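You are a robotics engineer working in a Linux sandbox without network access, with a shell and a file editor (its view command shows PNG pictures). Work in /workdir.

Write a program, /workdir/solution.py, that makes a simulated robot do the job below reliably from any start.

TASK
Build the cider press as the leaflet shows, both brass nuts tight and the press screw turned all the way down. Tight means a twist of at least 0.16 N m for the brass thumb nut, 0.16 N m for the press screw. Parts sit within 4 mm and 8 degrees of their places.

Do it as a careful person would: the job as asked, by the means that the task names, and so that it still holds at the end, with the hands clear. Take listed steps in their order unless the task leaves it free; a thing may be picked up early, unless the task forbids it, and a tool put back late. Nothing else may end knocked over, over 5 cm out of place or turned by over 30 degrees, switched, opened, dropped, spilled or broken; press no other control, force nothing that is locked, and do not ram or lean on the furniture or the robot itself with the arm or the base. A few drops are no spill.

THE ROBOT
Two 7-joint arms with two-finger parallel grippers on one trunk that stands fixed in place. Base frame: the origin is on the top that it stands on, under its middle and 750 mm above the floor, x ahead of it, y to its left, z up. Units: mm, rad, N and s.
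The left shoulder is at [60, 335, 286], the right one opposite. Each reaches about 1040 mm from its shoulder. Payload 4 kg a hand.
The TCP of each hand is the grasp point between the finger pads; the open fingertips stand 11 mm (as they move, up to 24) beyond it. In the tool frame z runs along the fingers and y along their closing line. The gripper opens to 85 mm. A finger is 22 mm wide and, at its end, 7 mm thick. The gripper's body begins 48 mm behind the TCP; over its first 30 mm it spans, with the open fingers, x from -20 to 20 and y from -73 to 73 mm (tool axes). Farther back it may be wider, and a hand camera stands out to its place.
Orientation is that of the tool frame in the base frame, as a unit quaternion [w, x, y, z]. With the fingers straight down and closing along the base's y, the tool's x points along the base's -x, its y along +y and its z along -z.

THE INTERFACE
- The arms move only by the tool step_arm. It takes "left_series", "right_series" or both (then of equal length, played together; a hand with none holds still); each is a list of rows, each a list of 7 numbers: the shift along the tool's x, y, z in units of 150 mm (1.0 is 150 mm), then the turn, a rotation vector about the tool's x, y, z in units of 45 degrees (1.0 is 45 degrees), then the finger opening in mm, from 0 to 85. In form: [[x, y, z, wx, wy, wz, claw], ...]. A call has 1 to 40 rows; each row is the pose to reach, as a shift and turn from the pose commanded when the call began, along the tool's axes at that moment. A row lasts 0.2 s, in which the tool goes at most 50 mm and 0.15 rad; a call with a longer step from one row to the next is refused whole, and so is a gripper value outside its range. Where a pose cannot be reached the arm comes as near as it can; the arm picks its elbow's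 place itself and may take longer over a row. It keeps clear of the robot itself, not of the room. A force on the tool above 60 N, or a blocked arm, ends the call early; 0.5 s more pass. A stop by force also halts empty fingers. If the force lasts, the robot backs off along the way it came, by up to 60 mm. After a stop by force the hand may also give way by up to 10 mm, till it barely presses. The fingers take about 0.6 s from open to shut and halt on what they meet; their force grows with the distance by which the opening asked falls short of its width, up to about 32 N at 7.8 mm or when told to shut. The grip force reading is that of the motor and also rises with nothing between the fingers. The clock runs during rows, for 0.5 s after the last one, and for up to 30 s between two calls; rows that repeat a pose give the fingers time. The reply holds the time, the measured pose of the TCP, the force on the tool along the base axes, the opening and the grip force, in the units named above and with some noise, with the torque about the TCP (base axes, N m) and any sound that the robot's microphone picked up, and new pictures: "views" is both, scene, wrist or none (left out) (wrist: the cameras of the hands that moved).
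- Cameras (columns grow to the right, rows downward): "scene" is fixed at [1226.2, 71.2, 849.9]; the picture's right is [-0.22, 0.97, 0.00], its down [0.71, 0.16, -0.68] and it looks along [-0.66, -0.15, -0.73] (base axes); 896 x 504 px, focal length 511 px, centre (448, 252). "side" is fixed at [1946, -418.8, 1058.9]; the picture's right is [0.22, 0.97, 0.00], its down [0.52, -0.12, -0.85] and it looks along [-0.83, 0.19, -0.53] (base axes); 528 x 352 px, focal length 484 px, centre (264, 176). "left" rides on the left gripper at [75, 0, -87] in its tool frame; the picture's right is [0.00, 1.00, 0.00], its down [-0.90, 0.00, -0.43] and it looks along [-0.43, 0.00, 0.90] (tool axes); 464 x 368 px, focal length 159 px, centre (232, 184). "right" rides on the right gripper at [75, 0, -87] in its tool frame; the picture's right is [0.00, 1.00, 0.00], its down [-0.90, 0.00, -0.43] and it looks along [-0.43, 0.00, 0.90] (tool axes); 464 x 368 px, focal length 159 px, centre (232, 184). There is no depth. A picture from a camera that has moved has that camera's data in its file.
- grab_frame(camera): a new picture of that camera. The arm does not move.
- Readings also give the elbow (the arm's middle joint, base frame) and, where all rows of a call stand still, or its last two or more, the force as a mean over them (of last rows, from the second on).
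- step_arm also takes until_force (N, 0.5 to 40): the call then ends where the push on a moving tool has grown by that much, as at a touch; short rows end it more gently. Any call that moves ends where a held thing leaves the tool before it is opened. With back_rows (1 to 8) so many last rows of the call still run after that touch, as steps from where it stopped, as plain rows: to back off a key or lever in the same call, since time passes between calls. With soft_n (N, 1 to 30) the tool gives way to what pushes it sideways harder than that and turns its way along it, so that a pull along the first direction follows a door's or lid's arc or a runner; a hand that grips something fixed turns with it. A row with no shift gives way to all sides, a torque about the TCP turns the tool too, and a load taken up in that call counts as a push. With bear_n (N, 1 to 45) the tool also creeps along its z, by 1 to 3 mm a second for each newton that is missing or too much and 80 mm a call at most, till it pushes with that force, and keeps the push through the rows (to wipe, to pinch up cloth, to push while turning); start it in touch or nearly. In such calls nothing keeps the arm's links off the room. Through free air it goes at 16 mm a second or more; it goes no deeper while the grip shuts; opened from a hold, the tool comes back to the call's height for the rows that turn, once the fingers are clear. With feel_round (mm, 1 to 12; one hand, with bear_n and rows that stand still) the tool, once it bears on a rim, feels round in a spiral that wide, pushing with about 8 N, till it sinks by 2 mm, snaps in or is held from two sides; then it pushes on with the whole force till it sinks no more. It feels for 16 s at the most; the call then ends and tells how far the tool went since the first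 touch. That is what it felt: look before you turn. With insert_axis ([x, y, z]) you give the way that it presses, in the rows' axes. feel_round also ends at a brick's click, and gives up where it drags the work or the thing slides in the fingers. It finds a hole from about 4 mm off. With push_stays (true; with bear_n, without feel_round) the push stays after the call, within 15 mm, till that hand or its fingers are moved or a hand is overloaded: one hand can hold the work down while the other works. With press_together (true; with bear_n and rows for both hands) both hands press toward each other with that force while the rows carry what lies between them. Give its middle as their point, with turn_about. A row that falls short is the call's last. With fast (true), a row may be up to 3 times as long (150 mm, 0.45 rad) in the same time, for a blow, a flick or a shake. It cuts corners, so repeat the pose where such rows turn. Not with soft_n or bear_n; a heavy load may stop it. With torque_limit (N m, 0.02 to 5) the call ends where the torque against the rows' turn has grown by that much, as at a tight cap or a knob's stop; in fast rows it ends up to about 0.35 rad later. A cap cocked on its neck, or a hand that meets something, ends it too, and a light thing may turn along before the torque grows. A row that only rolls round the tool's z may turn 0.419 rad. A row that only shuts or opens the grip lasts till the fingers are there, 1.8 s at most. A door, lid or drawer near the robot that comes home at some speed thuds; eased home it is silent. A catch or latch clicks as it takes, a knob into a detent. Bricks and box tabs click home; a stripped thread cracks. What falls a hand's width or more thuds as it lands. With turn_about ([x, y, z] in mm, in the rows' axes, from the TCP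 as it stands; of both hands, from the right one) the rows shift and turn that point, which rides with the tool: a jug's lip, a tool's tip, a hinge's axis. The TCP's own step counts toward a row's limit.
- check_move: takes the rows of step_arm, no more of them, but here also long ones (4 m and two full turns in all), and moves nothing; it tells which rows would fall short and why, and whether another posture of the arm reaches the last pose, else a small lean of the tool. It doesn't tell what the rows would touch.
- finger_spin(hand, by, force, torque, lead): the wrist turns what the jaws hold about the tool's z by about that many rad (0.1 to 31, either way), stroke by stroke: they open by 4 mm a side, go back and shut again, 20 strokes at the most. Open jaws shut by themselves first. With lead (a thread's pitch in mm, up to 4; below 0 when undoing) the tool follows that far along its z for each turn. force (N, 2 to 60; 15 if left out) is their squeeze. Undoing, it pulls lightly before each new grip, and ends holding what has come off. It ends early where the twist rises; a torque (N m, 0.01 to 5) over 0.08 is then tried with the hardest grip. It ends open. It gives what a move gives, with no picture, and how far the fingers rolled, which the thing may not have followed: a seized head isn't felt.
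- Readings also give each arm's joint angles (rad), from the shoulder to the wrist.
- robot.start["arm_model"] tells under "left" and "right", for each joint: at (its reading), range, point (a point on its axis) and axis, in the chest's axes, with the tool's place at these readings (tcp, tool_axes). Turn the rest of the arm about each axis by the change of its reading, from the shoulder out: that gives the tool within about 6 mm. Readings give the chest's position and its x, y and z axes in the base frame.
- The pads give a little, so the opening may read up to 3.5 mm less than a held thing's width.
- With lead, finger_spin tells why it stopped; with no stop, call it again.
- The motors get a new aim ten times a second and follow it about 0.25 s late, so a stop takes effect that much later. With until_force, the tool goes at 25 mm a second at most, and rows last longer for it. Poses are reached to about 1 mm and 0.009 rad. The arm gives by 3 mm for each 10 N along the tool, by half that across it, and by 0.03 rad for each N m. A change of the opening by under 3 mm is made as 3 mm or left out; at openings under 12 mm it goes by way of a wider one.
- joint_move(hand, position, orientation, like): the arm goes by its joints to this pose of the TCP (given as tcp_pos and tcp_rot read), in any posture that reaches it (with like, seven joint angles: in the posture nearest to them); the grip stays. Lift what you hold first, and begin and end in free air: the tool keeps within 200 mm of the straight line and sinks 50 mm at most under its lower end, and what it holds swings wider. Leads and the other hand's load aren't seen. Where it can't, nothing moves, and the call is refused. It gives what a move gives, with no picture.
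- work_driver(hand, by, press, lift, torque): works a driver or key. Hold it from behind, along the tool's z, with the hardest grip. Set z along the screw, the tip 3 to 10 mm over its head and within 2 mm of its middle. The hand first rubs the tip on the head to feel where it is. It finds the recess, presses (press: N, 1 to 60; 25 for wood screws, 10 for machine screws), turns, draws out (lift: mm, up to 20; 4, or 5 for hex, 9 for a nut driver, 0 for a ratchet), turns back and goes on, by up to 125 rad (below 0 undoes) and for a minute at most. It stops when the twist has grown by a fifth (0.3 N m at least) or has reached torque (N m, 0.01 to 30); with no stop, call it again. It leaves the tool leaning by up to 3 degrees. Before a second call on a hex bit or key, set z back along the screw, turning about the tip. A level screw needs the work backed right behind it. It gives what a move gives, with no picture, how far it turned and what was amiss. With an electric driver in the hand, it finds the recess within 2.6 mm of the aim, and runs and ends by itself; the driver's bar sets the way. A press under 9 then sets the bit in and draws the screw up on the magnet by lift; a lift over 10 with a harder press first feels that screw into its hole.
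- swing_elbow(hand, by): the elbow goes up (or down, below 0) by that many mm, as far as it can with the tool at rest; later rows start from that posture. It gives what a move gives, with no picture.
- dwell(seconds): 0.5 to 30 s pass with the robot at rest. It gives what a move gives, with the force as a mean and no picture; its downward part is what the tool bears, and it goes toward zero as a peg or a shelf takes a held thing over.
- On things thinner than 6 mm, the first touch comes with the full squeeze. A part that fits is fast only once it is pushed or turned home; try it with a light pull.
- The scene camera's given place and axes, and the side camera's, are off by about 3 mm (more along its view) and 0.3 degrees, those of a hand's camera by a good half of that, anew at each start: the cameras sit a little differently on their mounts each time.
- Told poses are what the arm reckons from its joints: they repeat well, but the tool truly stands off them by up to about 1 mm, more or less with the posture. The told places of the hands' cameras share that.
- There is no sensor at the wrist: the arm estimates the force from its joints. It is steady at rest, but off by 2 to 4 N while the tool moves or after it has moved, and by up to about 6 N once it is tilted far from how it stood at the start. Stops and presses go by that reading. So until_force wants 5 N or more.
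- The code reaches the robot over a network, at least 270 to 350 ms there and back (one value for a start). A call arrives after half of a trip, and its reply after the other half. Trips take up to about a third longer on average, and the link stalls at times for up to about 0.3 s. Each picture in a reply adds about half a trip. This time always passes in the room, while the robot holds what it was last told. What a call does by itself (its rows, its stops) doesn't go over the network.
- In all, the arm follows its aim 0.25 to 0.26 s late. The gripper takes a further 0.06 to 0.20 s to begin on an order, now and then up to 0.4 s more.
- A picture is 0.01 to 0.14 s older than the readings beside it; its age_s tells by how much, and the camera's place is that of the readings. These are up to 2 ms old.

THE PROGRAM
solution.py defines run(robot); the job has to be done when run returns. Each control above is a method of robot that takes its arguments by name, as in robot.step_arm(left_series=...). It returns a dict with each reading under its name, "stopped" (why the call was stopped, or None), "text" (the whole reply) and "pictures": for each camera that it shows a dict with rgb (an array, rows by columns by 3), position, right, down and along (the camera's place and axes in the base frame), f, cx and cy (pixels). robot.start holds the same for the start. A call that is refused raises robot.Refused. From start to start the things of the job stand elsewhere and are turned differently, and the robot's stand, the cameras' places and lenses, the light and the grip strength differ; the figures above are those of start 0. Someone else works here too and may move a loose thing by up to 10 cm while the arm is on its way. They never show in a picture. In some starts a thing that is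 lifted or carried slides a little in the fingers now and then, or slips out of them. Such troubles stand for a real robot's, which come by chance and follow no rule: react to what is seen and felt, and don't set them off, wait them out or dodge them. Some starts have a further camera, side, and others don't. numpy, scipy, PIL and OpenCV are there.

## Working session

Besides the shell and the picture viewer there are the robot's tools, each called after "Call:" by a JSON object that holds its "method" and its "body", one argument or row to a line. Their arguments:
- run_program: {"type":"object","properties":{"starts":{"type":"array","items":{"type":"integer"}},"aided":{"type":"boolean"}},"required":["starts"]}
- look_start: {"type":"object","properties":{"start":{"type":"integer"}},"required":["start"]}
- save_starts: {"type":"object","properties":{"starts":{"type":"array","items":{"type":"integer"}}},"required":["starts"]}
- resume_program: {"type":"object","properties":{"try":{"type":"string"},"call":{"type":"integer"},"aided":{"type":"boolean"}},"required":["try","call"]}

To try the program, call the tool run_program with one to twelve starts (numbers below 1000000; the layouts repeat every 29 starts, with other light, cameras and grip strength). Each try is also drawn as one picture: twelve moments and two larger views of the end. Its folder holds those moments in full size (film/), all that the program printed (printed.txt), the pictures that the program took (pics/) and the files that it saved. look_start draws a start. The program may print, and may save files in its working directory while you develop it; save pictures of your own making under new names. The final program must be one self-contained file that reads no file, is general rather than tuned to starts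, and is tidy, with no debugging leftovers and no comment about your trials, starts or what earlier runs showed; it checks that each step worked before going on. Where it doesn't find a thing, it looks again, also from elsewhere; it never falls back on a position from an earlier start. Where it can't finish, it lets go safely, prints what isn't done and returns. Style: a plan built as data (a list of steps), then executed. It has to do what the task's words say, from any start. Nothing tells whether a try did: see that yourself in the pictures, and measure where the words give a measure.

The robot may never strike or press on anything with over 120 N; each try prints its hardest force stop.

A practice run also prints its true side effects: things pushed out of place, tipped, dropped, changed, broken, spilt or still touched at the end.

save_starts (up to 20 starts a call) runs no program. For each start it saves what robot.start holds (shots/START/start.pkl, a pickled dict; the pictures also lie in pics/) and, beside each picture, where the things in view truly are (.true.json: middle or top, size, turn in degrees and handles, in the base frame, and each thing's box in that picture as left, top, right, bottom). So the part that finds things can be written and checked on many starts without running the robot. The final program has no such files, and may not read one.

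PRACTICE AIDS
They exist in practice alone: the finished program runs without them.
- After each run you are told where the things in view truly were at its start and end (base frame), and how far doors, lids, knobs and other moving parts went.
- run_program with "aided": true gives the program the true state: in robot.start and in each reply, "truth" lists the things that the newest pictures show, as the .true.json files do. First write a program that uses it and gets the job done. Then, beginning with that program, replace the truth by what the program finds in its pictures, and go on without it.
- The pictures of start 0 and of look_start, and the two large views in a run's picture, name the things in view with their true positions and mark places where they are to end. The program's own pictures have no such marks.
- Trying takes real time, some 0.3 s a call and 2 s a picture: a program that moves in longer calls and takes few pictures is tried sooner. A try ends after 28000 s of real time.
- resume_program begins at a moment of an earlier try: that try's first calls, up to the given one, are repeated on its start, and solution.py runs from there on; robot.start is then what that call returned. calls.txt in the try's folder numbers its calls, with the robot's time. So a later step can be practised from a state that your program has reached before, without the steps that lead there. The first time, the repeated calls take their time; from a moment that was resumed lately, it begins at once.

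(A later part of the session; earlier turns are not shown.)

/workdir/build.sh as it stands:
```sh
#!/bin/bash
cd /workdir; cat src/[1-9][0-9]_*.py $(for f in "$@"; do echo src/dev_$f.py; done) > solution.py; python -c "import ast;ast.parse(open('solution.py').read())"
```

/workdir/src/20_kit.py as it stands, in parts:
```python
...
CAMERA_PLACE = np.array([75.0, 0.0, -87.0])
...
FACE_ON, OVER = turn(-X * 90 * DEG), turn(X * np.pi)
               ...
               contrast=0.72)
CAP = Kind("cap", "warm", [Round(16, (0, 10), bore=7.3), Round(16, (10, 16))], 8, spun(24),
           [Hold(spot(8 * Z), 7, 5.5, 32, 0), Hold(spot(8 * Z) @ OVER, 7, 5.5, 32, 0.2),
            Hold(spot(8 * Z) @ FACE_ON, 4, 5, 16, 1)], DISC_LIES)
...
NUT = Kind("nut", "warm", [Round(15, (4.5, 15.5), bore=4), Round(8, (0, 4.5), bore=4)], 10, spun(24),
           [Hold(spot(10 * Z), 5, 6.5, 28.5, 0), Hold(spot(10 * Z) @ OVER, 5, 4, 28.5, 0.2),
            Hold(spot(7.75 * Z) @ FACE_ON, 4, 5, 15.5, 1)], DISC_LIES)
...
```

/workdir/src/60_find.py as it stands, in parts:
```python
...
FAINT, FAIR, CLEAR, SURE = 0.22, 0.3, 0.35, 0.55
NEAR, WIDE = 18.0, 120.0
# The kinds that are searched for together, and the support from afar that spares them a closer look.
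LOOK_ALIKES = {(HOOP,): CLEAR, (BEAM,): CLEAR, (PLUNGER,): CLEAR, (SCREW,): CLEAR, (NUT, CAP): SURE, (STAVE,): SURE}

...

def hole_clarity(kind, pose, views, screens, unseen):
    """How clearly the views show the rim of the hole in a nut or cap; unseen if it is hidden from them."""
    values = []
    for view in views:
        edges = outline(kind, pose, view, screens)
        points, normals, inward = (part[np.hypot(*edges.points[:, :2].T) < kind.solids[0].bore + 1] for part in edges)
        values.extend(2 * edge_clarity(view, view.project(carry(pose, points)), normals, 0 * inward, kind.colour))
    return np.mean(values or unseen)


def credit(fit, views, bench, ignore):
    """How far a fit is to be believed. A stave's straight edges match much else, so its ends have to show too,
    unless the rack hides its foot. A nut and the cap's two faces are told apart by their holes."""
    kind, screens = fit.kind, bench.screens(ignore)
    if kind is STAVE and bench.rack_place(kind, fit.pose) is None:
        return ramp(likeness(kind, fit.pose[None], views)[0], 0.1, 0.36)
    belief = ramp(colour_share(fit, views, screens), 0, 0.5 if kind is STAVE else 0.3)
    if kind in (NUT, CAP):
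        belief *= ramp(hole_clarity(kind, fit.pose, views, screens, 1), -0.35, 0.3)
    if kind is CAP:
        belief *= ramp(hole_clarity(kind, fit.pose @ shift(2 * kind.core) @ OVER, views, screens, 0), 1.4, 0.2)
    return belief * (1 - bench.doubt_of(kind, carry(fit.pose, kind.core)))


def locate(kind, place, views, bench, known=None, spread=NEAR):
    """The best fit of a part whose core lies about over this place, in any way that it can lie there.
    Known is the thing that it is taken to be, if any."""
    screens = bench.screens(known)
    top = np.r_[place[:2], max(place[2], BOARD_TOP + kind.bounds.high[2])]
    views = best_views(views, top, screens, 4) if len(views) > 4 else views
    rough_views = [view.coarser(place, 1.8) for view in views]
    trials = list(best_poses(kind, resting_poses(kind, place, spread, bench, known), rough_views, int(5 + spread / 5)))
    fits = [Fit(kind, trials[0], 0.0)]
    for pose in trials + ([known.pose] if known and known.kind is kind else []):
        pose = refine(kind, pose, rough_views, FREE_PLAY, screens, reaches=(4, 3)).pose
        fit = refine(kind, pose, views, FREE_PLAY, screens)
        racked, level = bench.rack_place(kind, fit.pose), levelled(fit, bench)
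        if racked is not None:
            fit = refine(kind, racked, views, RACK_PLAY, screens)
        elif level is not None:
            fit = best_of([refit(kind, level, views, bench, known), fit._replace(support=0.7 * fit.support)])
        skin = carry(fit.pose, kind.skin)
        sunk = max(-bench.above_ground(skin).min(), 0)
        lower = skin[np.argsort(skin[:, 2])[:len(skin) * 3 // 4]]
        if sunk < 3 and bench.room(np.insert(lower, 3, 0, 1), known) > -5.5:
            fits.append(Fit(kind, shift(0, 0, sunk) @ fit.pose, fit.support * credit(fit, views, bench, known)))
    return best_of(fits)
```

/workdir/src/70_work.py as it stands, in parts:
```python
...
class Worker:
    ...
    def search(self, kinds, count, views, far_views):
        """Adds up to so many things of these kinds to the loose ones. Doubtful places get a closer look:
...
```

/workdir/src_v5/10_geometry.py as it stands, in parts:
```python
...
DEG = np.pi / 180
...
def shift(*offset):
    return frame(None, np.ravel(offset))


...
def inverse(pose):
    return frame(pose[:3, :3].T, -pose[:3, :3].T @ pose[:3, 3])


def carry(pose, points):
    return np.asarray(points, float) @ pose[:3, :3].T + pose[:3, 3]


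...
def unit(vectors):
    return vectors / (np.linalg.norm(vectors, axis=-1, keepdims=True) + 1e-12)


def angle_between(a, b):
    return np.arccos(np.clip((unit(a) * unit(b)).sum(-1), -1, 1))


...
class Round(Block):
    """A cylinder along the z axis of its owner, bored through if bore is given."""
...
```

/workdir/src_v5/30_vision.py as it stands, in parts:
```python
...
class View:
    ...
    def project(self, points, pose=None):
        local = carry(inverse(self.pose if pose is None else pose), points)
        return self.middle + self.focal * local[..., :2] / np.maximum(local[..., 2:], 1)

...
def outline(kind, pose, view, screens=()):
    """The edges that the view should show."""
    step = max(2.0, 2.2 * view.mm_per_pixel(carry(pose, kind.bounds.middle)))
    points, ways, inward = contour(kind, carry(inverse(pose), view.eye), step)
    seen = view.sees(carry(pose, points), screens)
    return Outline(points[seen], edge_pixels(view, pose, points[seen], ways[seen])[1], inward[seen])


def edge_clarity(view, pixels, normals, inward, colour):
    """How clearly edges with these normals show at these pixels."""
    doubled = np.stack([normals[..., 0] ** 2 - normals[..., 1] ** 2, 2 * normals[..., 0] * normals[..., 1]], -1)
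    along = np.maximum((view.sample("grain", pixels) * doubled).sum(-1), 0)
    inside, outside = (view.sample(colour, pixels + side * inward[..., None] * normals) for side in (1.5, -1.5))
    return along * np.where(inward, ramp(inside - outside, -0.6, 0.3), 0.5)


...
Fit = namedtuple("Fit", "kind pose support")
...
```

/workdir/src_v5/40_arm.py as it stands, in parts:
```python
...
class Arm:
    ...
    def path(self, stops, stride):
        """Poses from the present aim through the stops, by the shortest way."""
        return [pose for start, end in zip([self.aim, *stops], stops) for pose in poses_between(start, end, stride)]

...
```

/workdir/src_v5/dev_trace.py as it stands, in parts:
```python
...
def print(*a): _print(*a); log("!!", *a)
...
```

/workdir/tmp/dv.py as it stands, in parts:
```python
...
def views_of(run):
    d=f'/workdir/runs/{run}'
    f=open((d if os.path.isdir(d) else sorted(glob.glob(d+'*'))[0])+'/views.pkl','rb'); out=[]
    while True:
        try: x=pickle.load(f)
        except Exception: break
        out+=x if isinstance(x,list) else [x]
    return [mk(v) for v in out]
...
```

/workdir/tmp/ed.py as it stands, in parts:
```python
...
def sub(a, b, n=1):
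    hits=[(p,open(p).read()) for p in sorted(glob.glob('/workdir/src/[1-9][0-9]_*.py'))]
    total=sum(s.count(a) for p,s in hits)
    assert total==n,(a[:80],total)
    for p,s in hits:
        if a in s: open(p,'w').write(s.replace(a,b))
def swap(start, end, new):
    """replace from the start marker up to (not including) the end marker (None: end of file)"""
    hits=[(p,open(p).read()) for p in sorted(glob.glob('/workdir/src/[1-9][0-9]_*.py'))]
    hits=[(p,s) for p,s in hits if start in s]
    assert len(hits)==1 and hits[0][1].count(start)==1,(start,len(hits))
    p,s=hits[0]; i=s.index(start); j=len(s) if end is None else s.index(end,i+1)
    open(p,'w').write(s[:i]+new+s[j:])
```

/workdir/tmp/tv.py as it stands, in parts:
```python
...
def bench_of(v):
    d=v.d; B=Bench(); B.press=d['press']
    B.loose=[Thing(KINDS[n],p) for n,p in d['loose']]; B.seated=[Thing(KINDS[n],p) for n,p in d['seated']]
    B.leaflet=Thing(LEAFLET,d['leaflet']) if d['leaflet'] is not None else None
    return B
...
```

```bash
cd /workdir && cat src/80_build.py; cat tmp/f34.py tmp/bore.py tmp/c54.py
```

```text
# ---------------------------------------------------------------- building

HOVER = 10.0
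TRIES, MOVES = 10, 5
PECKS = np.r_[circle(1.1, all_round(6)[[0, 3, 1, 4, 2, 5]]), circle(2.3, all_round(10))]

# Seat is the part's pose in the press, and guide the thing that it is sighted against. The other numbers are heights
# over the seat: where the way in begins, where the hand lets go, and how much higher it may come to a stop.
Place = namedtuple("Place", "title kind seat guide mouth let_go slack most_lean", defaults=(0.0, 5.0, MOST_LEAN))
# Seat is the part's pose when it is all the way down, and travel how far the thread takes it.
Tighten = namedtuple("Tighten", "title kind seat travel pitch torque")


class Builder(Worker):
    """Carries out the steps of a plan."""

    def __init__(self, robot, plan):
        super().__init__(robot)
        self.to_do = list(plan)

    @property
    def wanted(self):
        return [step.kind for step in self.to_do if isinstance(step, Place)]

    @property
    def ready_arms(self):
        return sorted(self.arms, key=lambda arm: arm is not self.arm)

    def examine(self, kind):
        """A loose thing of this kind. Unless the rack holds it in place, it is looked at closely from two sides."""
        bench = self.bench
        kinds = next(kinds for kinds in LOOK_ALIKES if kind in kinds)
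        things = [thing for thing in bench.loose if thing.kind in kinds]
        for thing in sorted(things, key=lambda thing: thing.kind is not kind):
            if bench.rack_place(thing.kind, thing.pose) is not None:
                return thing
            views = self.look_round(thing.core, 120 + kind.size / 2, ignore=thing)
            fit = best_of(locate(other, thing.core, views, bench, thing) for other in kinds if other in self.wanted)
            if fit.support < FAIR:
                bench.loose.remove(thing)
                raise Trouble(f"the {thing.kind.name} is no longer where it was", thing)
            thing.kind, thing.pose = fit.kind, fit.pose
            if fit.kind is kind:
                return thing
        bench.loose = [thing for thing in bench.loose if thing not in things]
        raise Trouble(f"no {kind.name} was found")

    def take_hold(self, thing, transfer):
        """Comes up to the thing, makes sure that it is still there, and shuts the fingers on it."""
        self.use(transfer.arm)
        arm = self.arm
        arm.opening = transfer.opening
        self.travel(thing.pose @ transfer.grasp @ shift(0, 0, -APPROACH))
        if self.bench.rack_place(thing.kind, thing.pose) is None:
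            fit = refit(thing.kind, thing.pose, [self.look()], self.bench, thing)
            if fit.support < FAINT:
                raise Trouble(f"the {thing.kind.name} is no longer where it was")
            thing.pose = fit.pose
        hand = thing.pose @ transfer.grasp
        arm.creep(hand @ shift(0, 0, 10 - APPROACH), hand)
        arm.grip(0)
        if not -4 < arm.width - transfer.width < (7 if thing.kind is SCREW else 3):
            arm.grip(transfer.opening)
            raise Trouble(f"the fingers did not shut on the {thing.kind.name} as they should")

    def pick_up(self, thing, transfer):
        try:
            self.take_hold(thing, transfer)
        except Trouble:
            self.bench.lost.append(thing)
            raise
        finally:
            self.bench.loose.remove(thing)
        arm = self.arm
        off = untwist(inverse(arm.pose) @ thing.pose @ transfer.grasp) * (1, 0, 1, 0, 1, 0)
        arm.load = Load(thing.kind, twist(off) @ inverse(transfer.grasp), arm.width, thing.pose)
        arm.creep(shift(0, 0, APPROACH) @ arm.aim)

    def see_load(self, view):
        """Finds how the part now sits in the fingers. The long parts may turn there, and the hoop sags."""
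        arm, kind = self.arm, self.arm.load.kind
        pads = arm.pose @ shift(0, 0, fingertip(arm.load.width) - 8)
        play = (1.5, 0.3, 1e-2, 0.03 if kind is HOOP else 1e-3, 0.02, 0.03 if kind in (HOOP, BEAM) else 1e-3)
        near, far = (refine(kind, arm.held.pose, [view], play, pivot=pads, reaches=reaches)
                     for reaches in (REACHES, (7, 5) + REACHES))
        fit = far if 0.85 * far.support > near.support else near
        if fit.support > FAINT:
            arm.load = arm.load._replace(pose=inverse(arm.pose) @ fit.pose)

    def see_guide(self, kind, view):
        """How far what the part goes onto stands from where it was taken to be."""
        bench, arm = self.bench, self.arm
        if kind is BASE:
            sighted = fit_sieve([view], bench.press, arm.mount, 5)
            return sighted[0] @ inverse(bench.press) if sighted else np.eye(4)
        guide = next(thing for thing in bench.seated if thing.kind is kind)
        fit = refine(kind, guide.pose, [view], LEVEL_PLAY, bench.screens(guide) + [arm.held])
        return fit.pose @ inverse(guide.pose) if fit.support > FAINT else np.eye(4)

    def work_in(self, goal, low_enough):
        """Lowers the part to its goal; where it meets a rim, tries a little to each side.
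        Tells whether it got there."""
        arm = self.arm
        hand = goal @ inverse(arm.load.pose)
        offset, lowest = np.zeros(3), np.inf
        arm.creep(shift(0, 0, arm.aim[2, 3] - hand[2, 3] - 3) @ hand)
        while True:
            arm.feel(shift(offset - 6 * Z) @ hand)
            height = arm.pose[2, 3] - hand[2, 3]
            if height < low_enough:
                return True
            if height < lowest - 2.5:
                lowest, offsets = height, iter(offset + PECKS)
            backed_off = shift(offset + (height + 4) * Z) @ hand
            offset = next(offsets, None)
            if offset is None:
                return False
            arm.run_through(arm.path([backed_off, shift(offset + (height + 4) * Z) @ hand], 4.0))

    def let_go(self):
        arm = self.arm
        width, arm.load = arm.load.width, None
        arm.grip(width + LET_GO_BY)
        arm.creep(arm.aim @ shift(0, 0, -APPROACH))

    def set_down(self, goal):
        """Puts the part down on the bench."""
        arm = self.arm
        self.travel(shift(0, 0, APPROACH) @ goal @ inverse(arm.load.pose))
        self.see_load(self.look())
        self.work_in(goal, 10.0)
        self.bench.loose.insert(0, Thing(arm.load.kind, goal))
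        self.let_go()

    def drag(self, thing, arm, hand, step):
        """Slides the thing along under the shut fingertips."""
        self.use(arm)
        arm.opening = 0.0
        self.travel(shift(0, 0, APPROACH) @ hand)
        arm.feel(shift(0, 0, -5) @ hand)
        arm.run_through(arm.path([step @ arm.aim], 6.0), bear_n=8)
        thing.pose = step @ thing.pose
        arm.creep(shift(0, 0, APPROACH) @ arm.aim)

    def move_aside(self, thing, plan_finish):
        """Brings a thing that lies awkwardly to where it is easier to take."""
        transfer = plan_regrasp(thing, plan_finish, self.bench, self.ready_arms)
        if transfer:
            self.pick_up(thing, transfer)
            self.set_down(transfer.goal)
            return
        drag = plan_drag(thing, self.bench, self.ready_arms)
        if not drag:
            self.bench.loose.sort(key=lambda other: other is thing)
            raise Trouble(f"there is no way to take the {thing.kind.name}")
        self.drag(thing, *drag)

    def fetch(self, step):
        """Picks up a part so that it can go on its seat, and gives the goal there."""
        def plan_finish(thing, bench):
            goals = shift(0, 0, step.let_go) @ bench.press @ step.seat @ step.kind.fits
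            return plan_transfer(thing, goals, bench, self.ready_arms, step.most_lean, step.mouth - step.let_go + HOVER)

        for _ in range(MOVES):
            thing = self.examine(step.kind)
            transfer = plan_finish(thing, self.bench)
            if transfer:
                self.pick_up(thing, transfer)
                return transfer.goal
            self.move_aside(thing, plan_finish)
        raise Trouble(f"the {step.kind.name} could not be stood upright")

    def see_seated(self, thing, views, rises=(0,)):
        """The best fit of a part on its seat or this far above it, however it is turned."""
        screens = self.bench.screens(thing)
        spins = (0, 20 * DEG, -20 * DEG) if thing.kind is SCREW else (0,)
        play = (1.5, 1.5, 1e-3 if len(views) == 1 else 2, 0.01, 0.01, 0.1)
        return best_of(refine(thing.kind, shift(0, 0, rise) @ thing.pose @ turn(Z * spin), views, play, screens)
                       for rise in rises for spin in spins)

    def check_seat(self, thing, least=FAIR):
        """Makes sure that the pictures show the part on its seat: from where the hand is, else from two more sides."""
        def agrees(fit):
            return fit.support > least and np.linalg.norm(carry(fit.pose, thing.kind.core) - thing.core) < 4

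        views = [self.look()]
        if agrees(self.see_seated(thing, views)):
            return
        for _ in range(2):
            views.append(self.look_at(thing.top, 150, views, ignore=thing))
        if not agrees(self.see_seated(thing, views, np.arange(0, 25, 4))):
            raise Trouble(f"the {thing.kind.name} is not on its seat")

    def place(self, step):
        """Fetches a part and puts it on its seat."""
        goal = self.fetch(step)
        arm = self.arm
        self.travel(shift(0, 0, step.mouth - step.let_go + HOVER) @ goal @ inverse(arm.load.pose))
        view = self.look()
        self.see_load(view)
        if not self.work_in(self.see_guide(step.guide, view) @ goal, step.slack):
            raise Trouble(f"the {step.kind.name} does not go in")
        with self.bench.presume_seated(Thing(step.kind, shift(0, 0, -step.let_go) @ goal)) as thing:
            self.let_go()
            self.check_seat(thing)

    def fell_into_place(self, step):
        """Whether a part that was lost right over its seat has dropped onto it."""
        bench, thing = self.bench, Thing(step.kind, self.bench.press @ step.seat)
        for lost in bench.lost:
            if lost.kind is step.kind and np.linalg.norm((lost.core - thing.core)[:2]) < 30:
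                bench.lost.remove(lost)
                with contextlib.suppress(Trouble), bench.presume_seated(thing):
                    self.check_seat(thing, CLEAR)
                return thing in bench.seated
        return False

    def tighten(self, step):
        """Turns a part down its thread until it resists with the torque asked."""
        bench = self.bench
        seat = bench.press @ step.seat
        thing = min((thing for thing in bench.seated if thing.kind is step.kind),
                    key=lambda thing: np.linalg.norm(thing.pose[:3, 3] - seat[:3, 3]))
        transfer = plan_transfer(thing, thing.pose @ step.kind.twins, bench, self.ready_arms, 0.0)
        if not transfer:
            raise Trouble(f"there is no way to take the {step.kind.name}")
        self.take_hold(thing, transfer)
        arm = self.arm
        arm.feel(shift(0, 0, -4) @ arm.aim, 6)
        start = arm.pose[2, 3]
        while True:
            arm.follow(self.robot.finger_spin(hand=arm.side, by=31, force=15, torque=step.torque, lead=step.pitch))
            if arm.reply["stopped"] or start - arm.pose[2, 3] > step.travel + 5:
                break
        outcome, arm.opening = arm.reply["stopped"], arm.width
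        arm.creep(shift(0, 0, APPROACH) @ arm.aim)
        if "torque" not in (outcome or ""):
            raise Trouble(f"the {step.kind.name} did not get tight")
        thing.pose = frame(thing.pose[:3, :3], seat[:3, 3])
        self.check_seat(thing)

    def back_out(self):
        """Lifts the hand clear, and puts down what it holds where that came from, to be looked for anew."""
        arm = self.arm
        way_up = arm.path([arm.raised(arm.aim, arm.aim[2, 3] + APPROACH)], 8.0)
        self.attempt("lift the hand", lambda: arm.play(way_up, until_force=25))
        if arm.is_tangled():
            self.park()
        if arm.load:
            self.set_down(arm.load.origin)
            self.bench.lost.append(self.bench.loose.pop(0))

    def attempt(self, title, action, *arguments):
        """Does the action; on trouble, tells of it. Gives whether all went well."""
        try:
            action(*arguments)
        except (Trouble, self.robot.Refused) as trouble:
            print(f"{title}: {trouble}")
            if isinstance(trouble, Trouble) and trouble.lost:
                self.bench.lost.append(trouble.lost)
            return False
        return True

    def do(self, step):
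        (self.place if isinstance(step, Place) else self.tighten)(step)

    def do_again(self, step):
        self.back_out()
        if not (isinstance(step, Place) and self.fell_into_place(step)):
            self.survey(self.wanted)
            self.do(step)

    def carry_out(self, step):
        """Tries a step several times, looking round anew in between. Tells whether it was done."""
        return any(self.attempt(step.title, action, step) for action in [self.do] + [self.do_again] * (TRIES - 1))

    def take_stock(self):
        self.survey(self.wanted, self.get_bearings())

    def build(self):
        if not any(self.attempt("take stock", self.take_stock) for _ in range(TRIES)):
            return
        while self.to_do and self.carry_out(self.to_do[0]):
            self.to_do.pop(0)
        if self.to_do:
            self.attempt("let go", self.back_out)
        self.attempt("take the hand away", self.park)


def make_plan():
    """The leaflet's steps. The ring of staves is closed last on the side of the rack."""
    plan = []
    for number, slot in enumerate((0, 11, 1, 10, 2, 9, 3, 8, 5, 6, 4, 7), 1):
        seat = turn(Z * SLOT_ANGLES[slot]) @ shift(SLOT_RADIUS, 0, SLOT_FLOOR)
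        plan.append(Place(f"set stave {number}", STAVE, seat, BASE, mouth=88, slack=9, most_lean=30 * DEG))
    plan += [Place("put the hoop over the posts", HOOP, shift(0, 0, HOOP_SEAT), BASE, mouth=89, let_go=20, slack=1),
             Place("put the plunger in", PLUNGER, shift(0, 0, SIEVE_TOP), BASE, mouth=73),
             Place("put the cap on the plunger", CAP, shift(0, 0, 120), PLUNGER, mouth=10),
             Place("put the beam on the posts", BEAM, shift(0, 0, BEAM_SEAT), HOOP, mouth=30)]
    for number, post in enumerate(POST_PLACES, 1):
        plan += [Place(f"put nut {number} on", NUT, shift(*post, 172.5), BEAM, mouth=8.5, slack=4.5, most_lean=0),
                 Tighten(f"tighten nut {number}", NUT, shift(*post, 165), travel=9, pitch=1.25, torque=0.3)]
    return plan + [Place("put the screw into the beam", SCREW, shift(0, 0, 145), BEAM, mouth=24, slack=6),
                   Tighten("turn the screw down", SCREW, shift(0, 0, 137), travel=9, pitch=1.5, torque=0.3)]


def run(robot):
    builder = Builder(robot, make_plan())
    builder.build()
    print("Not done: " + "; ".join(step.title for step in builder.to_do) if builder.to_do else "The press is built.")
from scene import *
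ims=[]
for run in sys.argv[1:]:
    V=pick(run,'trial','.'); B=bench_of(V[0]); th=B.loose[0]; true=th.pose.copy(); th.kind=NUT
    f=locate(CAP,th.core,V[1:],B,th); print(run,desc(B,f),f.support,'axis dot',f.pose[:3,2]@true[:3,2])
    for r in (6.5,6.75,7,7.25,7.5,7.75,8):
        K=Kind('cap','warm',[Round(16,(0,10),bore=r),Round(16,(10,16))],8,spun(24)); g=refine(K,f.pose,V,FREE_PLAY)
        print('  r',r,round(g.support,3),round(hole_clarity(K,g.pose,V,[],1),2))
    for i,j in itertools.combinations(range(5),2):
        F=[locate(k,th.core,[V[i],V[j]],B,th) for k in (CAP,NUT)]
        print('  ',i,j,'cap %.2f dot %.2f nut %.2f'%(F[0].support,F[0].pose[:3,2]@true[:3,2],F[1].support),'own %.2f flipped %.2f'%(hole_clarity(CAP,f.pose,[V[i],V[j]],[],9),hole_clarity(CAP,f.pose@shift(16*Z)@OVER,[V[i],V[j]],[],9)))
    ims.append(np.hstack([overlay(v,[(CAP,f.pose)],centre=th.core,half=40,size=280) for v in (V+V)[:5]]))
Image.fromarray(np.vstack(ims)).save('a.png')
from scene import *
def measure(fit,views,screens):
    vals=[np.zeros(0)]; 
    for view in views:
        edges=outline(fit.kind,fit.pose,view,screens)
        if len(edges.points)<6: continue
        hole=np.hypot(*edges.points[:,:2].T)<5
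        vals.append(edge_clarity(view,view.project(carry(fit.pose,edges.points)),edges.normals,0*edges.inward,'warm')[hole]*2)
    v=np.concatenate(vals)
    c=[]
    for view in views:
        eye=carry(inverse(fit.pose),view.eye); z=15.5 if eye[2]>0 else 0
        pts=carry(fit.pose,np.concatenate([circle(r,all_round(8),z) for r in (1.5,3,5.5)]))
        s=view.sample('smooth',view.project(pts)).sum(-1); c.append(s.std()/(s.mean()+30))
    return len(v),(v.mean() if len(v) else -1),max(c)
runs=[p.split('/')[-2] for p in sorted(glob.glob('/workdir/runs/0[23][1278]_*/views.pkl')) if os.path.getsize(p)>1e6 and p.split('/')[-2]>'027']
for run in runs[int(sys.argv[1])::2]:
    V=pick(run,'examine','cap|nut'); out=[]
    for a,b in zip(V[::2],V[1::2]):
        B=bench_of(a); L=[t for t in B.loose if t.kind in (CAP,NUT)]
        th=min(L,key=lambda t:sum(np.linalg.norm(v.eye-t.core) for v in (a,b)))
        th=min(L,key=lambda t:sum(min(angle_between(carry(inverse(v.hand[0]),t.core)-CAMERA_PLACE,np.array(s)) for s in ((-.25,0,1),(-.15,.5,1),(-.15,-.5,1))) for v in (a,b)))
        F=[locate(k,th.core,[a,b],B,th) for k in (NUT,CAP)]
        out.append('%s t%.0f n%.2f c%.2f [%d %.2f %.2f]'%(('CAP' if 'cap' in a.d['step'] else 'nut'),angle_between(F[0].pose[:3,2],Z)/DEG,F[0].support,F[1].support,*measure(F[0],[a,b],B.screens(th))))
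    print(run,' | '.join(out))
from scene import *
ims=[]
for run in sys.argv[1:]:
    V=pick(run,'examine','cap')[:2]; B=bench_of(V[0]); th=min([t for t in B.loose if t.kind in (CAP,NUT)],key=lambda t:t.kind is not CAP)
    F=[locate(k,th.core,V,B,th) for k in (CAP,NUT)]; print(run,[(f.kind.name,round(f.support,2),round(colour_share(f,V,B.screens(th)),2)) for f in F])
    ims.append(np.hstack([overlay(v,it,centre=th.core,half=28,size=240) for v in V for it in ([],[(CAP,F[0].pose)],[(NUT,F[1].pose)])]))
Image.fromarray(np.vstack(ims)).save('a.png')
```

```bash
cd /workdir && cat tmp/scene.py tmp/ed.py tmp/tv.py | head -120; cat src/dev_flip.py src/dev_common.py; ls runs | tail -50
```

```text
from tv import *
class Rob: pass
r=Rob(); r.start=pickle.load(open('/workdir/shots/0/start.pkl','rb'))
plan=make_plan()
def stock(run):
    d=pickle.load(open(f'/workdir/tmp/stock_{run}.pkl','rb')); B=Bench(); B.press=d['press']; B.leaflet=Thing(LEAFLET,d['leaflet'])
    if d['cloth']: B.cloth=Thing(Kind("cloth", None, [Round(72, (0, 55), at[:2]) for at in d['cloth']]), np.eye(4))
    B.loose=[Thing(KINDS[n],p) for n,p in d['loose']]
    caps=[t for t in B.loose if t.kind is CAP]
    if len(caps)>1: caps[1].kind=NUT
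    if not any(t.kind is PLUNGER for t in B.loose): B.loose.append(Thing(PLUNGER,B.press@shift(-165,65,9)))
    return B
def upto(B,title):
    for step in plan:
        if title in step.title: return step
        if not isinstance(step,Place): continue
        th=[x for x in B.loose if x.kind is step.kind][0]
        B.loose.remove(th); th.pose=B.press@step.seat; B.seated.append(th)
def put(A,pose):
    A.aim=A.pose=pose; A.joints[6]=A.posture(pose).roll*A.roll_sense
import glob
def sub(a, b, n=1):
    hits=[(p,open(p).read()) for p in sorted(glob.glob('/workdir/src/[1-9][0-9]_*.py'))]
    total=sum(s.count(a) for p,s in hits)
    assert total==n,(a[:80],total)
    for p,s in hits:
        if a in s: open(p,'w').write(s.replace(a,b))
def swap(start, end, new):
    """replace from the start marker up to (not including) the end marker (None: end of file)"""
    hits=[(p,open(p).read()) for p in sorted(glob.glob('/workdir/src/[1-9][0-9]_*.py'))]
    hits=[(p,s) for p,s in hits if start in s]
    assert len(hits)==1 and hits[0][1].count(start)==1,(start,len(hits))
    p,s=hits[0]; i=s.index(start); j=len(s) if end is None else s.index(end,i+1)
    open(p,'w').write(s[:i]+new+s[j:])
# usage: tv.py RUN TAGREGEX STEPREGEX [half] : shows traced views with the believed things drawn
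from dv import *
import re
KINDS={k.name:k for k in (STAVE,HOOP,PLUNGER,CAP,BEAM,NUT,SCREW)}
def bench_of(v):
    d=v.d; B=Bench(); B.press=d['press']
    B.loose=[Thing(KINDS[n],p) for n,p in d['loose']]; B.seated=[Thing(KINDS[n],p) for n,p in d['seated']]
    B.leaflet=Thing(LEAFLET,d['leaflet']) if d['leaflet'] is not None else None
    return B
def pick(run,tag,step):
    return [v for v in views_of(run) if re.search(tag,v.tag) and re.search(step,v.d['step'])]
if __name__=='__main__':
    V=pick(*sys.argv[1:4]); ims=[]
    for v in V:
        im=np.clip(v.rgb,0,255).astype('u1')
        ims.append(Image.fromarray(im))
    cols=2 if len(ims)<=4 else 3 if len(ims)<=9 else 4 if len(ims)<=16 else 6
    w=1480//cols
    sheet([i.resize((w,int(i.height*w/i.width)),Image.LANCZOS) for i in ims],cols,'/workdir/tmp/a.png',["%s %s #%d"%(v.tag,v.d['step'][-12:],v.d['call']) for v in V])

def lay(b, kind, attitudes):
    thing = b.examine(kind)
    goals = np.array([pose @ twin for pose in free_poses(attitudes, thing, b.bench, b.arms) for twin in kind.twins])
    tr = plan_transfer(thing, goals, b.bench, b.ready_arms)
    b.pick_up(thing, tr); b.set_down(tr.goal)
    return b.bench.loose[0]
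def trial(b):
    from PIL import Image
    b.take_stock()
    thing = lay(b, CAP, CAP.on_side)
    V = b.look_round(thing.core, 130, 5, ignore=thing)
    goals = np.array([pose @ twin for pose in free_poses([shift(0, 0, 16) @ turn(X * np.pi)], thing, b.bench, b.arms) for twin in CAP.twins])
    CAP.holds.append(Hold(spot(8 * Z) @ turn(X * np.pi), 7, 5.5, 32, 0.2)); grasps_of.cache_clear()
    tr = plan_transfer(thing, goals, b.bench, b.ready_arms)
    if tr:
        b.pick_up(thing, tr); b.set_down(tr.goal); thing = b.bench.loose[0]
        V += b.look_round(thing.core, 130, 3, ignore=thing)

import pickle, time
np.set_printoptions(precision=2, suppress=True, linewidth=200)
LOG = open("log.txt", "w", buffering=1)
import builtins, traceback
def log(*a): builtins.print(*a, file=LOG)
VF = open("views.pkl", "wb")
def keep(tag, v, **k):
    pickle.dump(dict(tag=tag, told=v.told, pose=v.pose, rgb=v.rgb, hand=v.hand, f=v.focal, **k), VF); VF.flush(); return v
def dump():
    import resource
    r = resource.getrusage(resource.RUSAGE_SELF); log("cpu %.0fs mem %.0f MB" % (r.ru_utime + r.ru_stime, r.ru_maxrss / 1024))
cv2.setNumThreads(1)
READINGS = ("time_s", "left_", "right_", "chest ")
class Proxy:
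    def __init__(self, robot, first=0):
        self.r, self.n, self.Refused = robot, first, robot.Refused
        self.start = dict(robot.start)
        self.truth = self.start.get("truth")
    def __getattr__(self, name):
        def call(**k):
            out = getattr(self.r, name)(**k)
            self.n += 1
            if out.get("pictures"): self.truth = out.get("truth")
            extra = [l for l in out["text"].split("\n") if l and not l.startswith(READINGS) and "joints allow" not in l and "stops so far" not in l and "changed by as much" not in l and "hardest press" not in l and l != "taken" and "push on" not in l]
            if extra: log("   #%d %s t=%s" % (self.n, name, out.get("time_s")), " | ".join(extra)[:420])
            return out
        return call
def rel(press, pose): return untwist(inverse(press) @ pose) * [1,1,1,1/DEG,1/DEG,1/DEG]
023_start58
023_start62
023_start64
023_start65
023_start67
023_start68
024_start10
024_start17
024_start24
024_start9
025_start0
025_start1
025_start2
025_start3
025_start5
025_start8
026_start1
026_start10
026_start3
026_start5
026_start8
026_start9
027_start11
027_start12
027_start13
027_start19
027_start23
027_start75
028_start14
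028_start15
028_start16
028_start18
028_start20
028_start26
029_start18
030_start18
031_start21
031_start22
031_start25
031_start27
031_start28
031_start53
032_start30
032_start31
032_start32
032_start34
032_start37
032_start54
033_start22
033_start31
```

```bash
cd /workdir/tmp && cat > e8.py <<'EOF'
from ed import *
sub('Round(16, (0, 10), bore=7.3)','Round(16, (0, 10), bore=8)')
swap('def hole_clarity(','def credit(','''def hole_clarity(kind, pose, views, screens, unseen):
    """How clearly the views show the rim of the hole in a nut or cap; unseen if none of them faces it."""
    values = []
    for view in [view for view in views if abs(unit(view.eye - pose[:3, 3]) @ pose[:3, 2]) > 0.35]:
        edges = outline(kind, pose, view, screens)
        points, normals, inward = (part[np.hypot(*edges.points[:, :2].T) < kind.solids[0].bore + 1] for part in edges)
        values.extend(2 * edge_clarity(view, view.project(carry(pose, points)), normals, 0 * inward, kind.colour))
    return np.mean(values or unseen)


''')
sub('''    fits = [Fit(kind, trials[0], 0.0)]
''','''    if kind is CAP:
        trials += [pose @ CAP_OVER for pose in trials[:3]]
    fits = [Fit(kind, trials[0], 0.0)]
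''')
sub('fit.pose @ shift(2 * kind.core) @ OVER','fit.pose @ CAP_OVER')
sub('''NEAR, WIDE = 18.0, 120.0
''','''NEAR, WIDE = 18.0, 120.0
CAP_OVER = shift(2 * CAP.core) @ OVER
''')
EOF
python e8.py; cat dv.py | head -40; cd .. && ./build.sh && cd tmp && OMP_NUM_THREADS=1 timeout 500 python -u f34.py 033_start22 033_start31
```

```text
import os,sys,pickle,json,time,glob; sys.path.insert(0,'/workdir/tmp')
for _f in sorted(glob.glob('/workdir/'+os.environ.get('SRC','src')+'/[1-9][0-9]_*.py')): exec(compile(open(_f).read(),_f,'exec'))
from ut import load, sheet
from PIL import Image, ImageDraw
np.set_printoptions(precision=2,suppress=True,linewidth=200)
def mk(d):
    t=d['told']; h,w=d['rgb'].shape[:2]
    v=View(dict(right=t[:3,0],down=t[:3,1],along=t[:3,2],position=t[:3,3],f=d['f'],cx=w/2,cy=h/2,rgb=d['rgb']),press=d.get('press'),hand=d['hand']); v.pose=d['pose']; v.tag=d.get('tag'); v.d=d; return v
def overlay(view,items,centre=None,half=None,size=300,screens=(),layer=None):
    # items: list of (kind,pose)
    pts=[view.project(carry(p,outline(s,p,view,screens).points)) for s,p in items]
    allp=np.concatenate(pts) if pts else np.zeros((0,2))
    if centre is None: c=(allp.min(0)+allp.max(0))/2 if len(allp) else view.middle
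    else: c=view.project(centre)
    if half is None: half=max(20,np.ptp(allp,axis=0).max()*.62) if len(allp) else 100
    k=size/2/half
    M=np.array([[k,0,size/2-k*c[0]],[0,k,size/2-k*c[1]]])
    src=view.rgb.astype('f4') if layer is None else np.dstack([view.layer(layer)*255]*3)
    im=np.clip(cv2.warpAffine(src,M,(size,size),flags=cv2.INTER_CUBIC),0,255).astype('u1')
    for i,P in enumerate(pts):
        for q in P*k+M[:,2]: cv2.circle(im,(int(q[0]*16),int(q[1]*16)),14,[(0,255,255),(255,0,255),(0,255,0),(0,80,255)][i%4],-1,cv2.LINE_AA,4)
    return im
def views_of(run):
    d=f'/workdir/runs/{run}'
    f=open((d if os.path.isdir(d) else sorted(glob.glob(d+'*'))[0])+'/views.pkl','rb'); out=[]
    while True:
        try: x=pickle.load(f)
        except Exception: break
        out+=x if isinstance(x,list) else [x]
    return [mk(v) for v in out]
def survey(run):
    V=views_of(run)
    B=Bench(); B.press=[v for v in V if 'press' in v.d][0].d['press']
    for v in V: v.press=B.press
    return B,[v for v in V if v.tag in('call','calr','sur')],[v for v in V if v.tag=='room'],V[0].d.get('truth')
RUNS=[r.split('/')[-1] for r in sorted(glob.glob('/workdir/runs/01[67]_*'))]
def desc(B,f):
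    c=carry(inverse(B.press)@f.pose,f.kind.core); ax=(inverse(B.press)@f.pose)[:3]
    return "%s(%.1f,%.1f,%.1f t%.0f a%.0f y%.1f)"%(f.kind.name,*c,np.arccos(np.clip(ax[2,2],-1,1))/DEG,heading(ax[:,2])/DEG,heading(ax[:,0])/DEG)
033_start22 cap(125.0,92.3,25.6 t83 a29 y29.9) 0.5780316802258666 axis dot 0.9932360619586748
  r 6.5 0.584 0.14
  r 6.75 0.583 0.17
  r 7 0.582 0.14
  r 7.25 0.578 0.22
  r 7.5 0.579 0.25
  r 7.75 0.584 0.37
  r 8 0.582 0.49
   0 1 cap 0.55 dot 0.99 nut 0.30 own 9.00 flipped 9.00
   0 2 cap 0.62 dot 0.99 nut 0.22 own 9.00 flipped 0.01
   0 3 cap 0.57 dot 0.99 nut 0.23 own 0.57 flipped 9.00
   0 4 cap 0.60 dot 0.99 nut 0.32 own 9.00 flipped 9.00
   1 2 cap 0.56 dot 0.99 nut 0.19 own 9.00 flipped 0.01
   1 3 cap 0.51 dot 0.99 nut 0.27 own 0.57 flipped 9.00
   1 4 cap 0.53 dot 0.99 nut 0.19 own 9.00 flipped 9.00
   2 3 cap 0.61 dot 0.99 nut 0.31 own 0.57 flipped 0.01
   2 4 cap 0.61 dot 0.99 nut 0.20 own 9.00 flipped 0.01
   3 4 cap 0.55 dot 0.99 nut 0.26 own 0.57 flipped 9.00
033_start31 cap(270.9,44.8,25.8 t83 a150 y-163.9) 0.524380051110631 axis dot 0.9932520331609259
  r 6.5 0.519 1.0
  r 6.75 0.515 1.0
  r 7 0.511 1.0
  r 7.25 0.51 1.0
  r 7.5 0.513 1.0
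  r 7.75 0.512 1.0
  r 8 0.515 1.0
   0 1 cap 0.44 dot 0.99 nut 0.31 own 9.00 flipped 9.00
   0 2 cap 0.51 dot 0.99 nut 0.26 own 9.00 flipped 0.06
   0 3 cap 0.58 dot 0.99 nut 0.25 own 9.00 flipped 0.01
   0 4 cap 0.55 dot -0.99 nut 0.28 own 9.00 flipped 9.00
   1 2 cap 0.56 dot 0.99 nut 0.14 own 9.00 flipped 0.06
   1 3 cap 0.48 dot 0.99 nut 0.23 own 9.00 flipped 0.01
   1 4 cap 0.57 dot -0.99 nut 0.32 own 9.00 flipped 9.00
   2 3 cap 0.56 dot 0.99 nut 0.22 own 9.00 flipped 0.04
   2 4 cap 0.54 dot 0.99 nut 0.24 own 9.00 flipped 0.06
   3 4 cap 0.54 dot 0.99 nut 0.24 own 9.00 flipped 0.01
```

```bash
cd /workdir/tmp && cat > g1.py <<'EOF'
from scene import *
runs=[p.split('/')[-2] for p in sorted(glob.glob('/workdir/runs/0[23][1278]_*/views.pkl')) if os.path.getsize(p)>1e6 and p.split('/')[-2]>'027']
for run in runs[int(sys.argv[1])::2]:
    A=views_of(run)
    V=[v for v in A if re.search('examine',v.tag) and re.search('cap|nut',v.d['step'])]; out=[]
    for a,b in zip(V[::2],V[1::2]):
        B=bench_of(a); L=[t for t in B.loose if t.kind in (CAP,NUT)]
        th=min(L,key=lambda t:sum(min(angle_between(carry(inverse(v.hand[0]),t.core)-CAMERA_PLACE,np.array(s)) for s in ((-.25,0,1),(-.15,.5,1),(-.15,-.5,1))) for v in (a,b)))
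        F=[locate(k,th.core,[a,b],B,th) for k in (NUT,CAP)]
        out.append('%s n%.2f(t%.0f) c%.2f(t%.0f)'%(('CAP' if 'cap' in a.d['step'] else 'nut'),F[0].support,angle_between(F[0].pose[:3,2],Z)/DEG,F[1].support,angle_between(F[1].pose[:3,2],Z)/DEG))
    print(run,' | '.join(out))
EOF
(OMP_NUM_THREADS=1 timeout 560 python -u g1.py 0 > b0.txt 2>&1 &  OMP_NUM_THREADS=1 timeout 560 python -u g1.py 1 > b1.txt 2>&1; wait); cat b0.txt b1.txt; cat ../src/dev_trace.py
```

```text
027_start11 CAP n0.17(t0) c0.62(t0) | nut n0.60(t0) c0.40(t0) | nut n0.66(t0) c0.35(t0) | nut n0.53(t0) c0.38(t0) | nut n0.53(t0) c0.34(t0)
027_start19 CAP n0.14(t38) c0.66(t27) | nut n0.68(t0) c0.29(t0) | nut n0.61(t0) c0.56(t0) | nut n0.52(t0) c0.32(t28)
028_start14 CAP n0.21(t0) c0.43(t0) | nut n0.51(t41) c0.35(t73) | nut n0.64(t36) c0.32(t73) | nut n0.55(t0) c0.26(t0) | nut n0.62(t0) c0.26(t22)
028_start16 CAP n0.16(t68) c0.48(t26) | nut n0.44(t0) c0.00(t0) | nut n0.41(t15) c0.32(t0)
031_start21 CAP n0.23(t27) c0.65(t0) | nut n0.72(t0) c0.16(t173) | nut n0.57(t0) c0.41(t0) | nut n0.66(t0) c0.34(t0)
031_start27 CAP n0.23(t21) c0.65(t0) | nut n0.66(t0) c0.29(t21) | nut n0.58(t0) c0.37(t31) | nut n0.59(t0) c0.38(t0) | nut n0.55(t0) c0.27(t0) | nut n0.59(t0) c0.31(t7)
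031_start53 CAP n0.23(t28) c0.53(t30) | nut n0.46(t36) c0.40(t47) | nut n0.61(t0) c0.29(t7) | nut n0.43(t180) c0.24(t0) | nut n0.41(t91) c0.26(t78) | nut n0.52(t0) c0.37(t0) | nut n0.51(t0) c0.28(t0) | nut n0.56(t0) c0.33(t27)
032_start31 CAP n0.21(t22) c0.66(t24) | nut n0.64(t0) c0.31(t22) | nut n0.54(t0) c0.30(t0) | nut n0.48(t0) c0.29(t33) | nut n0.60(t0) c0.27(t0)
032_start34 CAP n0.23(t21) c0.70(t24) | nut n0.60(t52) c0.24(t40) | nut n0.72(t0) c0.34(t5) | nut n0.67(t0) c0.32(t0) | nut n0.55(t0) c0.36(t0)
032_start54 CAP n0.20(t0) c0.40(t0) | nut n0.48(t0) c0.30(t0) | nut n0.53(t0) c0.26(t0) | nut n0.48(t44) c0.19(t83) | nut n0.42(t91) c0.21(t92) | nut n0.58(t0) c0.26(t0)
027_start13 CAP n0.22(t0) c0.54(t0) | nut n0.51(t0) c0.34(t21) | nut n0.15(t103) c0.21(t76) | nut n0.61(t0) c0.24(t31)
027_start23 CAP n0.21(t0) c0.53(t0) | nut n0.52(t0) c0.33(t27) | nut n0.58(t0) c0.31(t27) | nut n0.59(t0) c0.27(t0) | nut n0.55(t0) c0.28(t32)
028_start15 CAP n0.17(t28) c0.62(t30) | nut n0.62(t0) c0.30(t0) | nut n0.60(t0) c0.32(t0) | nut n0.58(t0) c0.25(t0) | nut n0.59(t0) c0.00(t2)
028_start26 CAP n0.23(t0) c0.62(t0) | nut n0.66(t0) c0.39(t0) | nut n0.61(t0) c0.34(t0) | nut n0.64(t11) c0.31(t12) | nut n0.64(t0) c0.33(t0)
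031_start22 CAP n0.25(t0) c0.51(t0) | nut n0.59(t0) c0.35(t0) | nut n0.70(t0) c0.29(t7) | nut n0.63(t0) c0.54(t0) | nut n0.67(t0) c0.00(t2)
031_start28 CAP n0.27(t0) c0.55(t0) | nut n0.62(t34) c0.27(t16) | nut n0.61(t0) c0.33(t5) | nut n0.52(t0) c0.28(t27)
032_start30 CAP n0.22(t22) c0.55(t0) | nut n0.69(t0) c0.39(t0) | nut n0.66(t0) c0.28(t0) | nut n0.60(t0) c0.37(t0) | nut n0.67(t0) c0.26(t0)
032_start32 CAP n0.19(t0) c0.65(t0) | nut n0.57(t0) c0.29(t0) | nut n0.69(t0) c0.33(t0) | nut n0.57(t0) c0.33(t0)
032_start37 CAP n0.25(t23) c0.44(t0) | nut n0.46(t0) c0.38(t0) | nut n0.48(t0) c0.00(t2) | nut n0.51(t8) c0.32(t24) | nut n0.40(t0) c0.12(t180)
T0 = time.time()
CUR = {}
def desc(kind, pose):
    B = CUR["b"].bench
    c = carry(inverse(B.press) @ pose, kind.core); ax = (inverse(B.press) @ pose)[:3]
    return "%s(%.1f,%.1f,%.1f t%.0f a%.0f y%.1f)" % (kind.name, *c, np.arccos(np.clip(ax[2, 2], -1, 1)) / DEG, heading(ax[:, 2]) / DEG, heading(ax[:, 0]) / DEG)
def state():
    b = CUR["b"]; B = b.bench; L = b.arm.load
    ts = lambda l: [(t.kind.name, t.pose.copy()) for t in l]
    return dict(press=B.press, loose=ts(B.loose), seated=ts(B.seated), leaflet=B.leaflet.pose if B.leaflet else None, side=b.arm.side,
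                load=(L.kind.name, L.pose, L.width, L.origin) if L else None, step=b.to_do[0].title if b.to_do else "", call=b.robot.n, truth=b.robot.truth,
                lost=ts(B.lost), mounts=[a.mount for a in b.arms], left=len(b.to_do))
def wrap(owner, name, after=None, before=None):
    get, put = (owner.__getitem__, owner.__setitem__) if isinstance(owner, dict) else (lambda n: getattr(owner, n), lambda n, f: setattr(owner, n, f))
    old = get(name)
    def new(*a, **k):
        pre = before(*a, **k) if before else None
        t = time.time()
        out = old(*a, **k)
        if after: after(out, pre, time.time() - t, *a, **k)
        return out
    put(name, new)
import sys
G = globals()
def caller():
    f = sys._getframe(2)
    while f.f_code.co_name in ("new", "<lambda>", "<genexpr>", "<listcomp>", "look_at", "on_refine", "look", "best_of", "refit", "look_round", "on_locate", "on_share", "is_still_there"): f = f.f_back
    return f.f_code.co_name
wrap(Arm, "look", lambda v, p, t, arm, press: keep(caller(), v, **state()) if caller() not in ("calibrate", "place", "check_seat") or CUR.get("all") else None)
wrap(Worker, "room_views", lambda vs, p, t, w: [keep("room", v, **state()) for v in vs])
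wrap(Worker, "calibrate", lambda o, p, t, w: log("FIT", w.arm.side, untwist(w.bench.press) * [1,1,1,1,1,1000], untwist(w.arm.mount) * [1,1,1,1000,1000,1000]))
def on_survey(o, p, t, w, *a):
    B = w.bench
    log("STOCK %.0fs" % t, sum(x.kind is STAVE for x in B.loose), " ".join(desc(x.kind, x.pose) for x in B.loose if B.rack_place(x.kind, x.pose) is None), "leaflet", bool(B.leaflet), "cloth", bool(B.cloth))
wrap(Worker, "survey", on_survey)



def on_locate(f, p, t, kind, place, views, *a, **k):
    log("  locate", caller(), len(views), desc(kind, f.pose), "%.2f %.1fs" % (f.support, t))
wrap(G, "locate", on_locate)
def on_refine(f, p, t, kind, pose, views, *a, **k):
    c = caller()
    if c in ("take_hold", "see_load", "see_guide", "see_seated"):
        fr = CUR["b"].arm.pose if c in ("take_hold", "see_load") else CUR["b"].bench.press
        d = carry(f.pose, kind.core) - carry(pose, kind.core); r = untwist(f.pose @ inverse(pose))[3:] / DEG
        log("  %s %s sup %.2f d" % (c, kind.name, f.support), fr[:3, :3].T @ d, fr[:3, :3].T @ r, len(views))
wrap(G, "refine", on_refine)
def on_sieve(o, p, t, views, press, *a):
    if caller() == "see_guide": log("  sieve", rel(press, o[0])[[0, 1, 5]] if o else None)
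wrap(G, "fit_sieve", on_sieve)
def on_plan(tr, p, t, thing, goals, *a, **k):
    if thing not in CUR["b"].bench.loose + CUR["b"].bench.seated: return
    if not tr: return log("  plan none %.1fs" % t, len(goals))
    pk, pl = thing.pose @ tr.grasp, tr.goal @ tr.grasp
    tip = carry(tr.grasp, (0, 0, fingertip(tr.width)))
    log("  plan %s w%.0f tip" % (tr.arm.side, tr.width), tip, "lean %.0f/%.0f" % (angle_between(pk[:3, 2], -Z) / DEG, angle_between(pl[:3, 2], -Z) / DEG), "ease %.2f/%.2f" % (tr.arm.ease(pk), tr.arm.ease(pl)), "->", desc(thing.kind, tr.goal), "%.1fs" % t)
wrap(G, "plan_transfer", on_plan)
wrap(Builder, "take_hold", lambda o, p, t, b, *a: log("  width %.1f" % b.arm.width))
def on_feel(o, p, t, arm, stop, *a):
    log("  feel", "touch" if o else "free", rel(CUR["b"].bench.press, arm.pose @ arm.load.pose if arm.load else arm.pose)[:3], "left %.1f" % (arm.pose[2, 3] - stop[2, 3]), "F", arm.reply[arm.side + "_force"])
wrap(Arm, "feel", on_feel)
def on_follow(o, p, t, arm, reply, wanted=None):
    if wanted is not None:
        e = untwist(inverse(wanted) @ arm.pose)
        if np.abs(e[:3]).max() > 1.5 or np.abs(e[3:]).max() > .02: log("    off", e[:3], e[3:] * 1000, arm.joints)
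wrap(Arm, "follow", on_follow)
for name in ("place", "tighten"):
    wrap(Builder, name, before=lambda b, step: log("== %s  #%d %.0fs" % (step.title, b.robot.n, time.time() - T0)))
wrap(G, "plan_drag", lambda o, p, t, thing, *a: log("  drag", o and (o[0].side, CUR["b"].bench.press[:3, :3].T @ o[2][:3, 3]), "%.0fs" % t))
def before_cruise(arm, poses):
    P = np.array(poses); e = arm.ease(P); r = CUR["b"].bench.room(arm.body(P, max(arm.width, arm.opening), arm.load))
    if e.min() < min(e[0], 0) - 0.15 or r < 0.3: log("    route h%.0f ease %.2f room %.1f" % (P[:, 2, 3].max(), e.min(), r))
wrap(Arm, "cruise", before=before_cruise)
SAG = []
def before_lift(arm):
    p = arm.posture(arm.pose); sag = p.elbow[2] - arm.elbow[2]; B = CUR["b"].bench; gap = 999
    if B.leaflet: gap = distance_to(LEAFLET.solids, carry(inverse(B.leaflet.pose), np.r_[np.linspace(arm.shoulder, arm.elbow, 30), np.linspace(arm.elbow, p.wrist, 20)])).min()
    SAG.append((sag, gap, abs(arm.joints[4]), abs(arm.joints[5]), abs(arm.joints[6])))
    if sag > 70 or gap < 62: log("    sag %.0f gap %.0f" % (sag, gap), arm.joints)
wrap(Arm, "lift_elbow", before=before_lift)
_print = print
def print(*a): _print(*a); log("!!", *a)
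def run(robot):
    robot = Proxy(robot)
    b = CUR["b"] = Builder(robot, make_plan())
    try:
        trial(b)
        print("Not done: " + "; ".join(step.title for step in b.to_do[:2]) if b.to_do else "The press is built.")
    except Exception as e:
        log(traceback.format_exc()); _print("CRASH", repr(e)[:200])
    finally:
        S = np.array(SAG or [[0] * 5]); log("END #%d %.0fs" % (robot.n, time.time() - T0), "legs %d lifts %d" % (len(S), (S[:, 0] > 15).sum()), "max", S.max(0), "min", S.min(0)); dump()
def trial(b): b.build()
```

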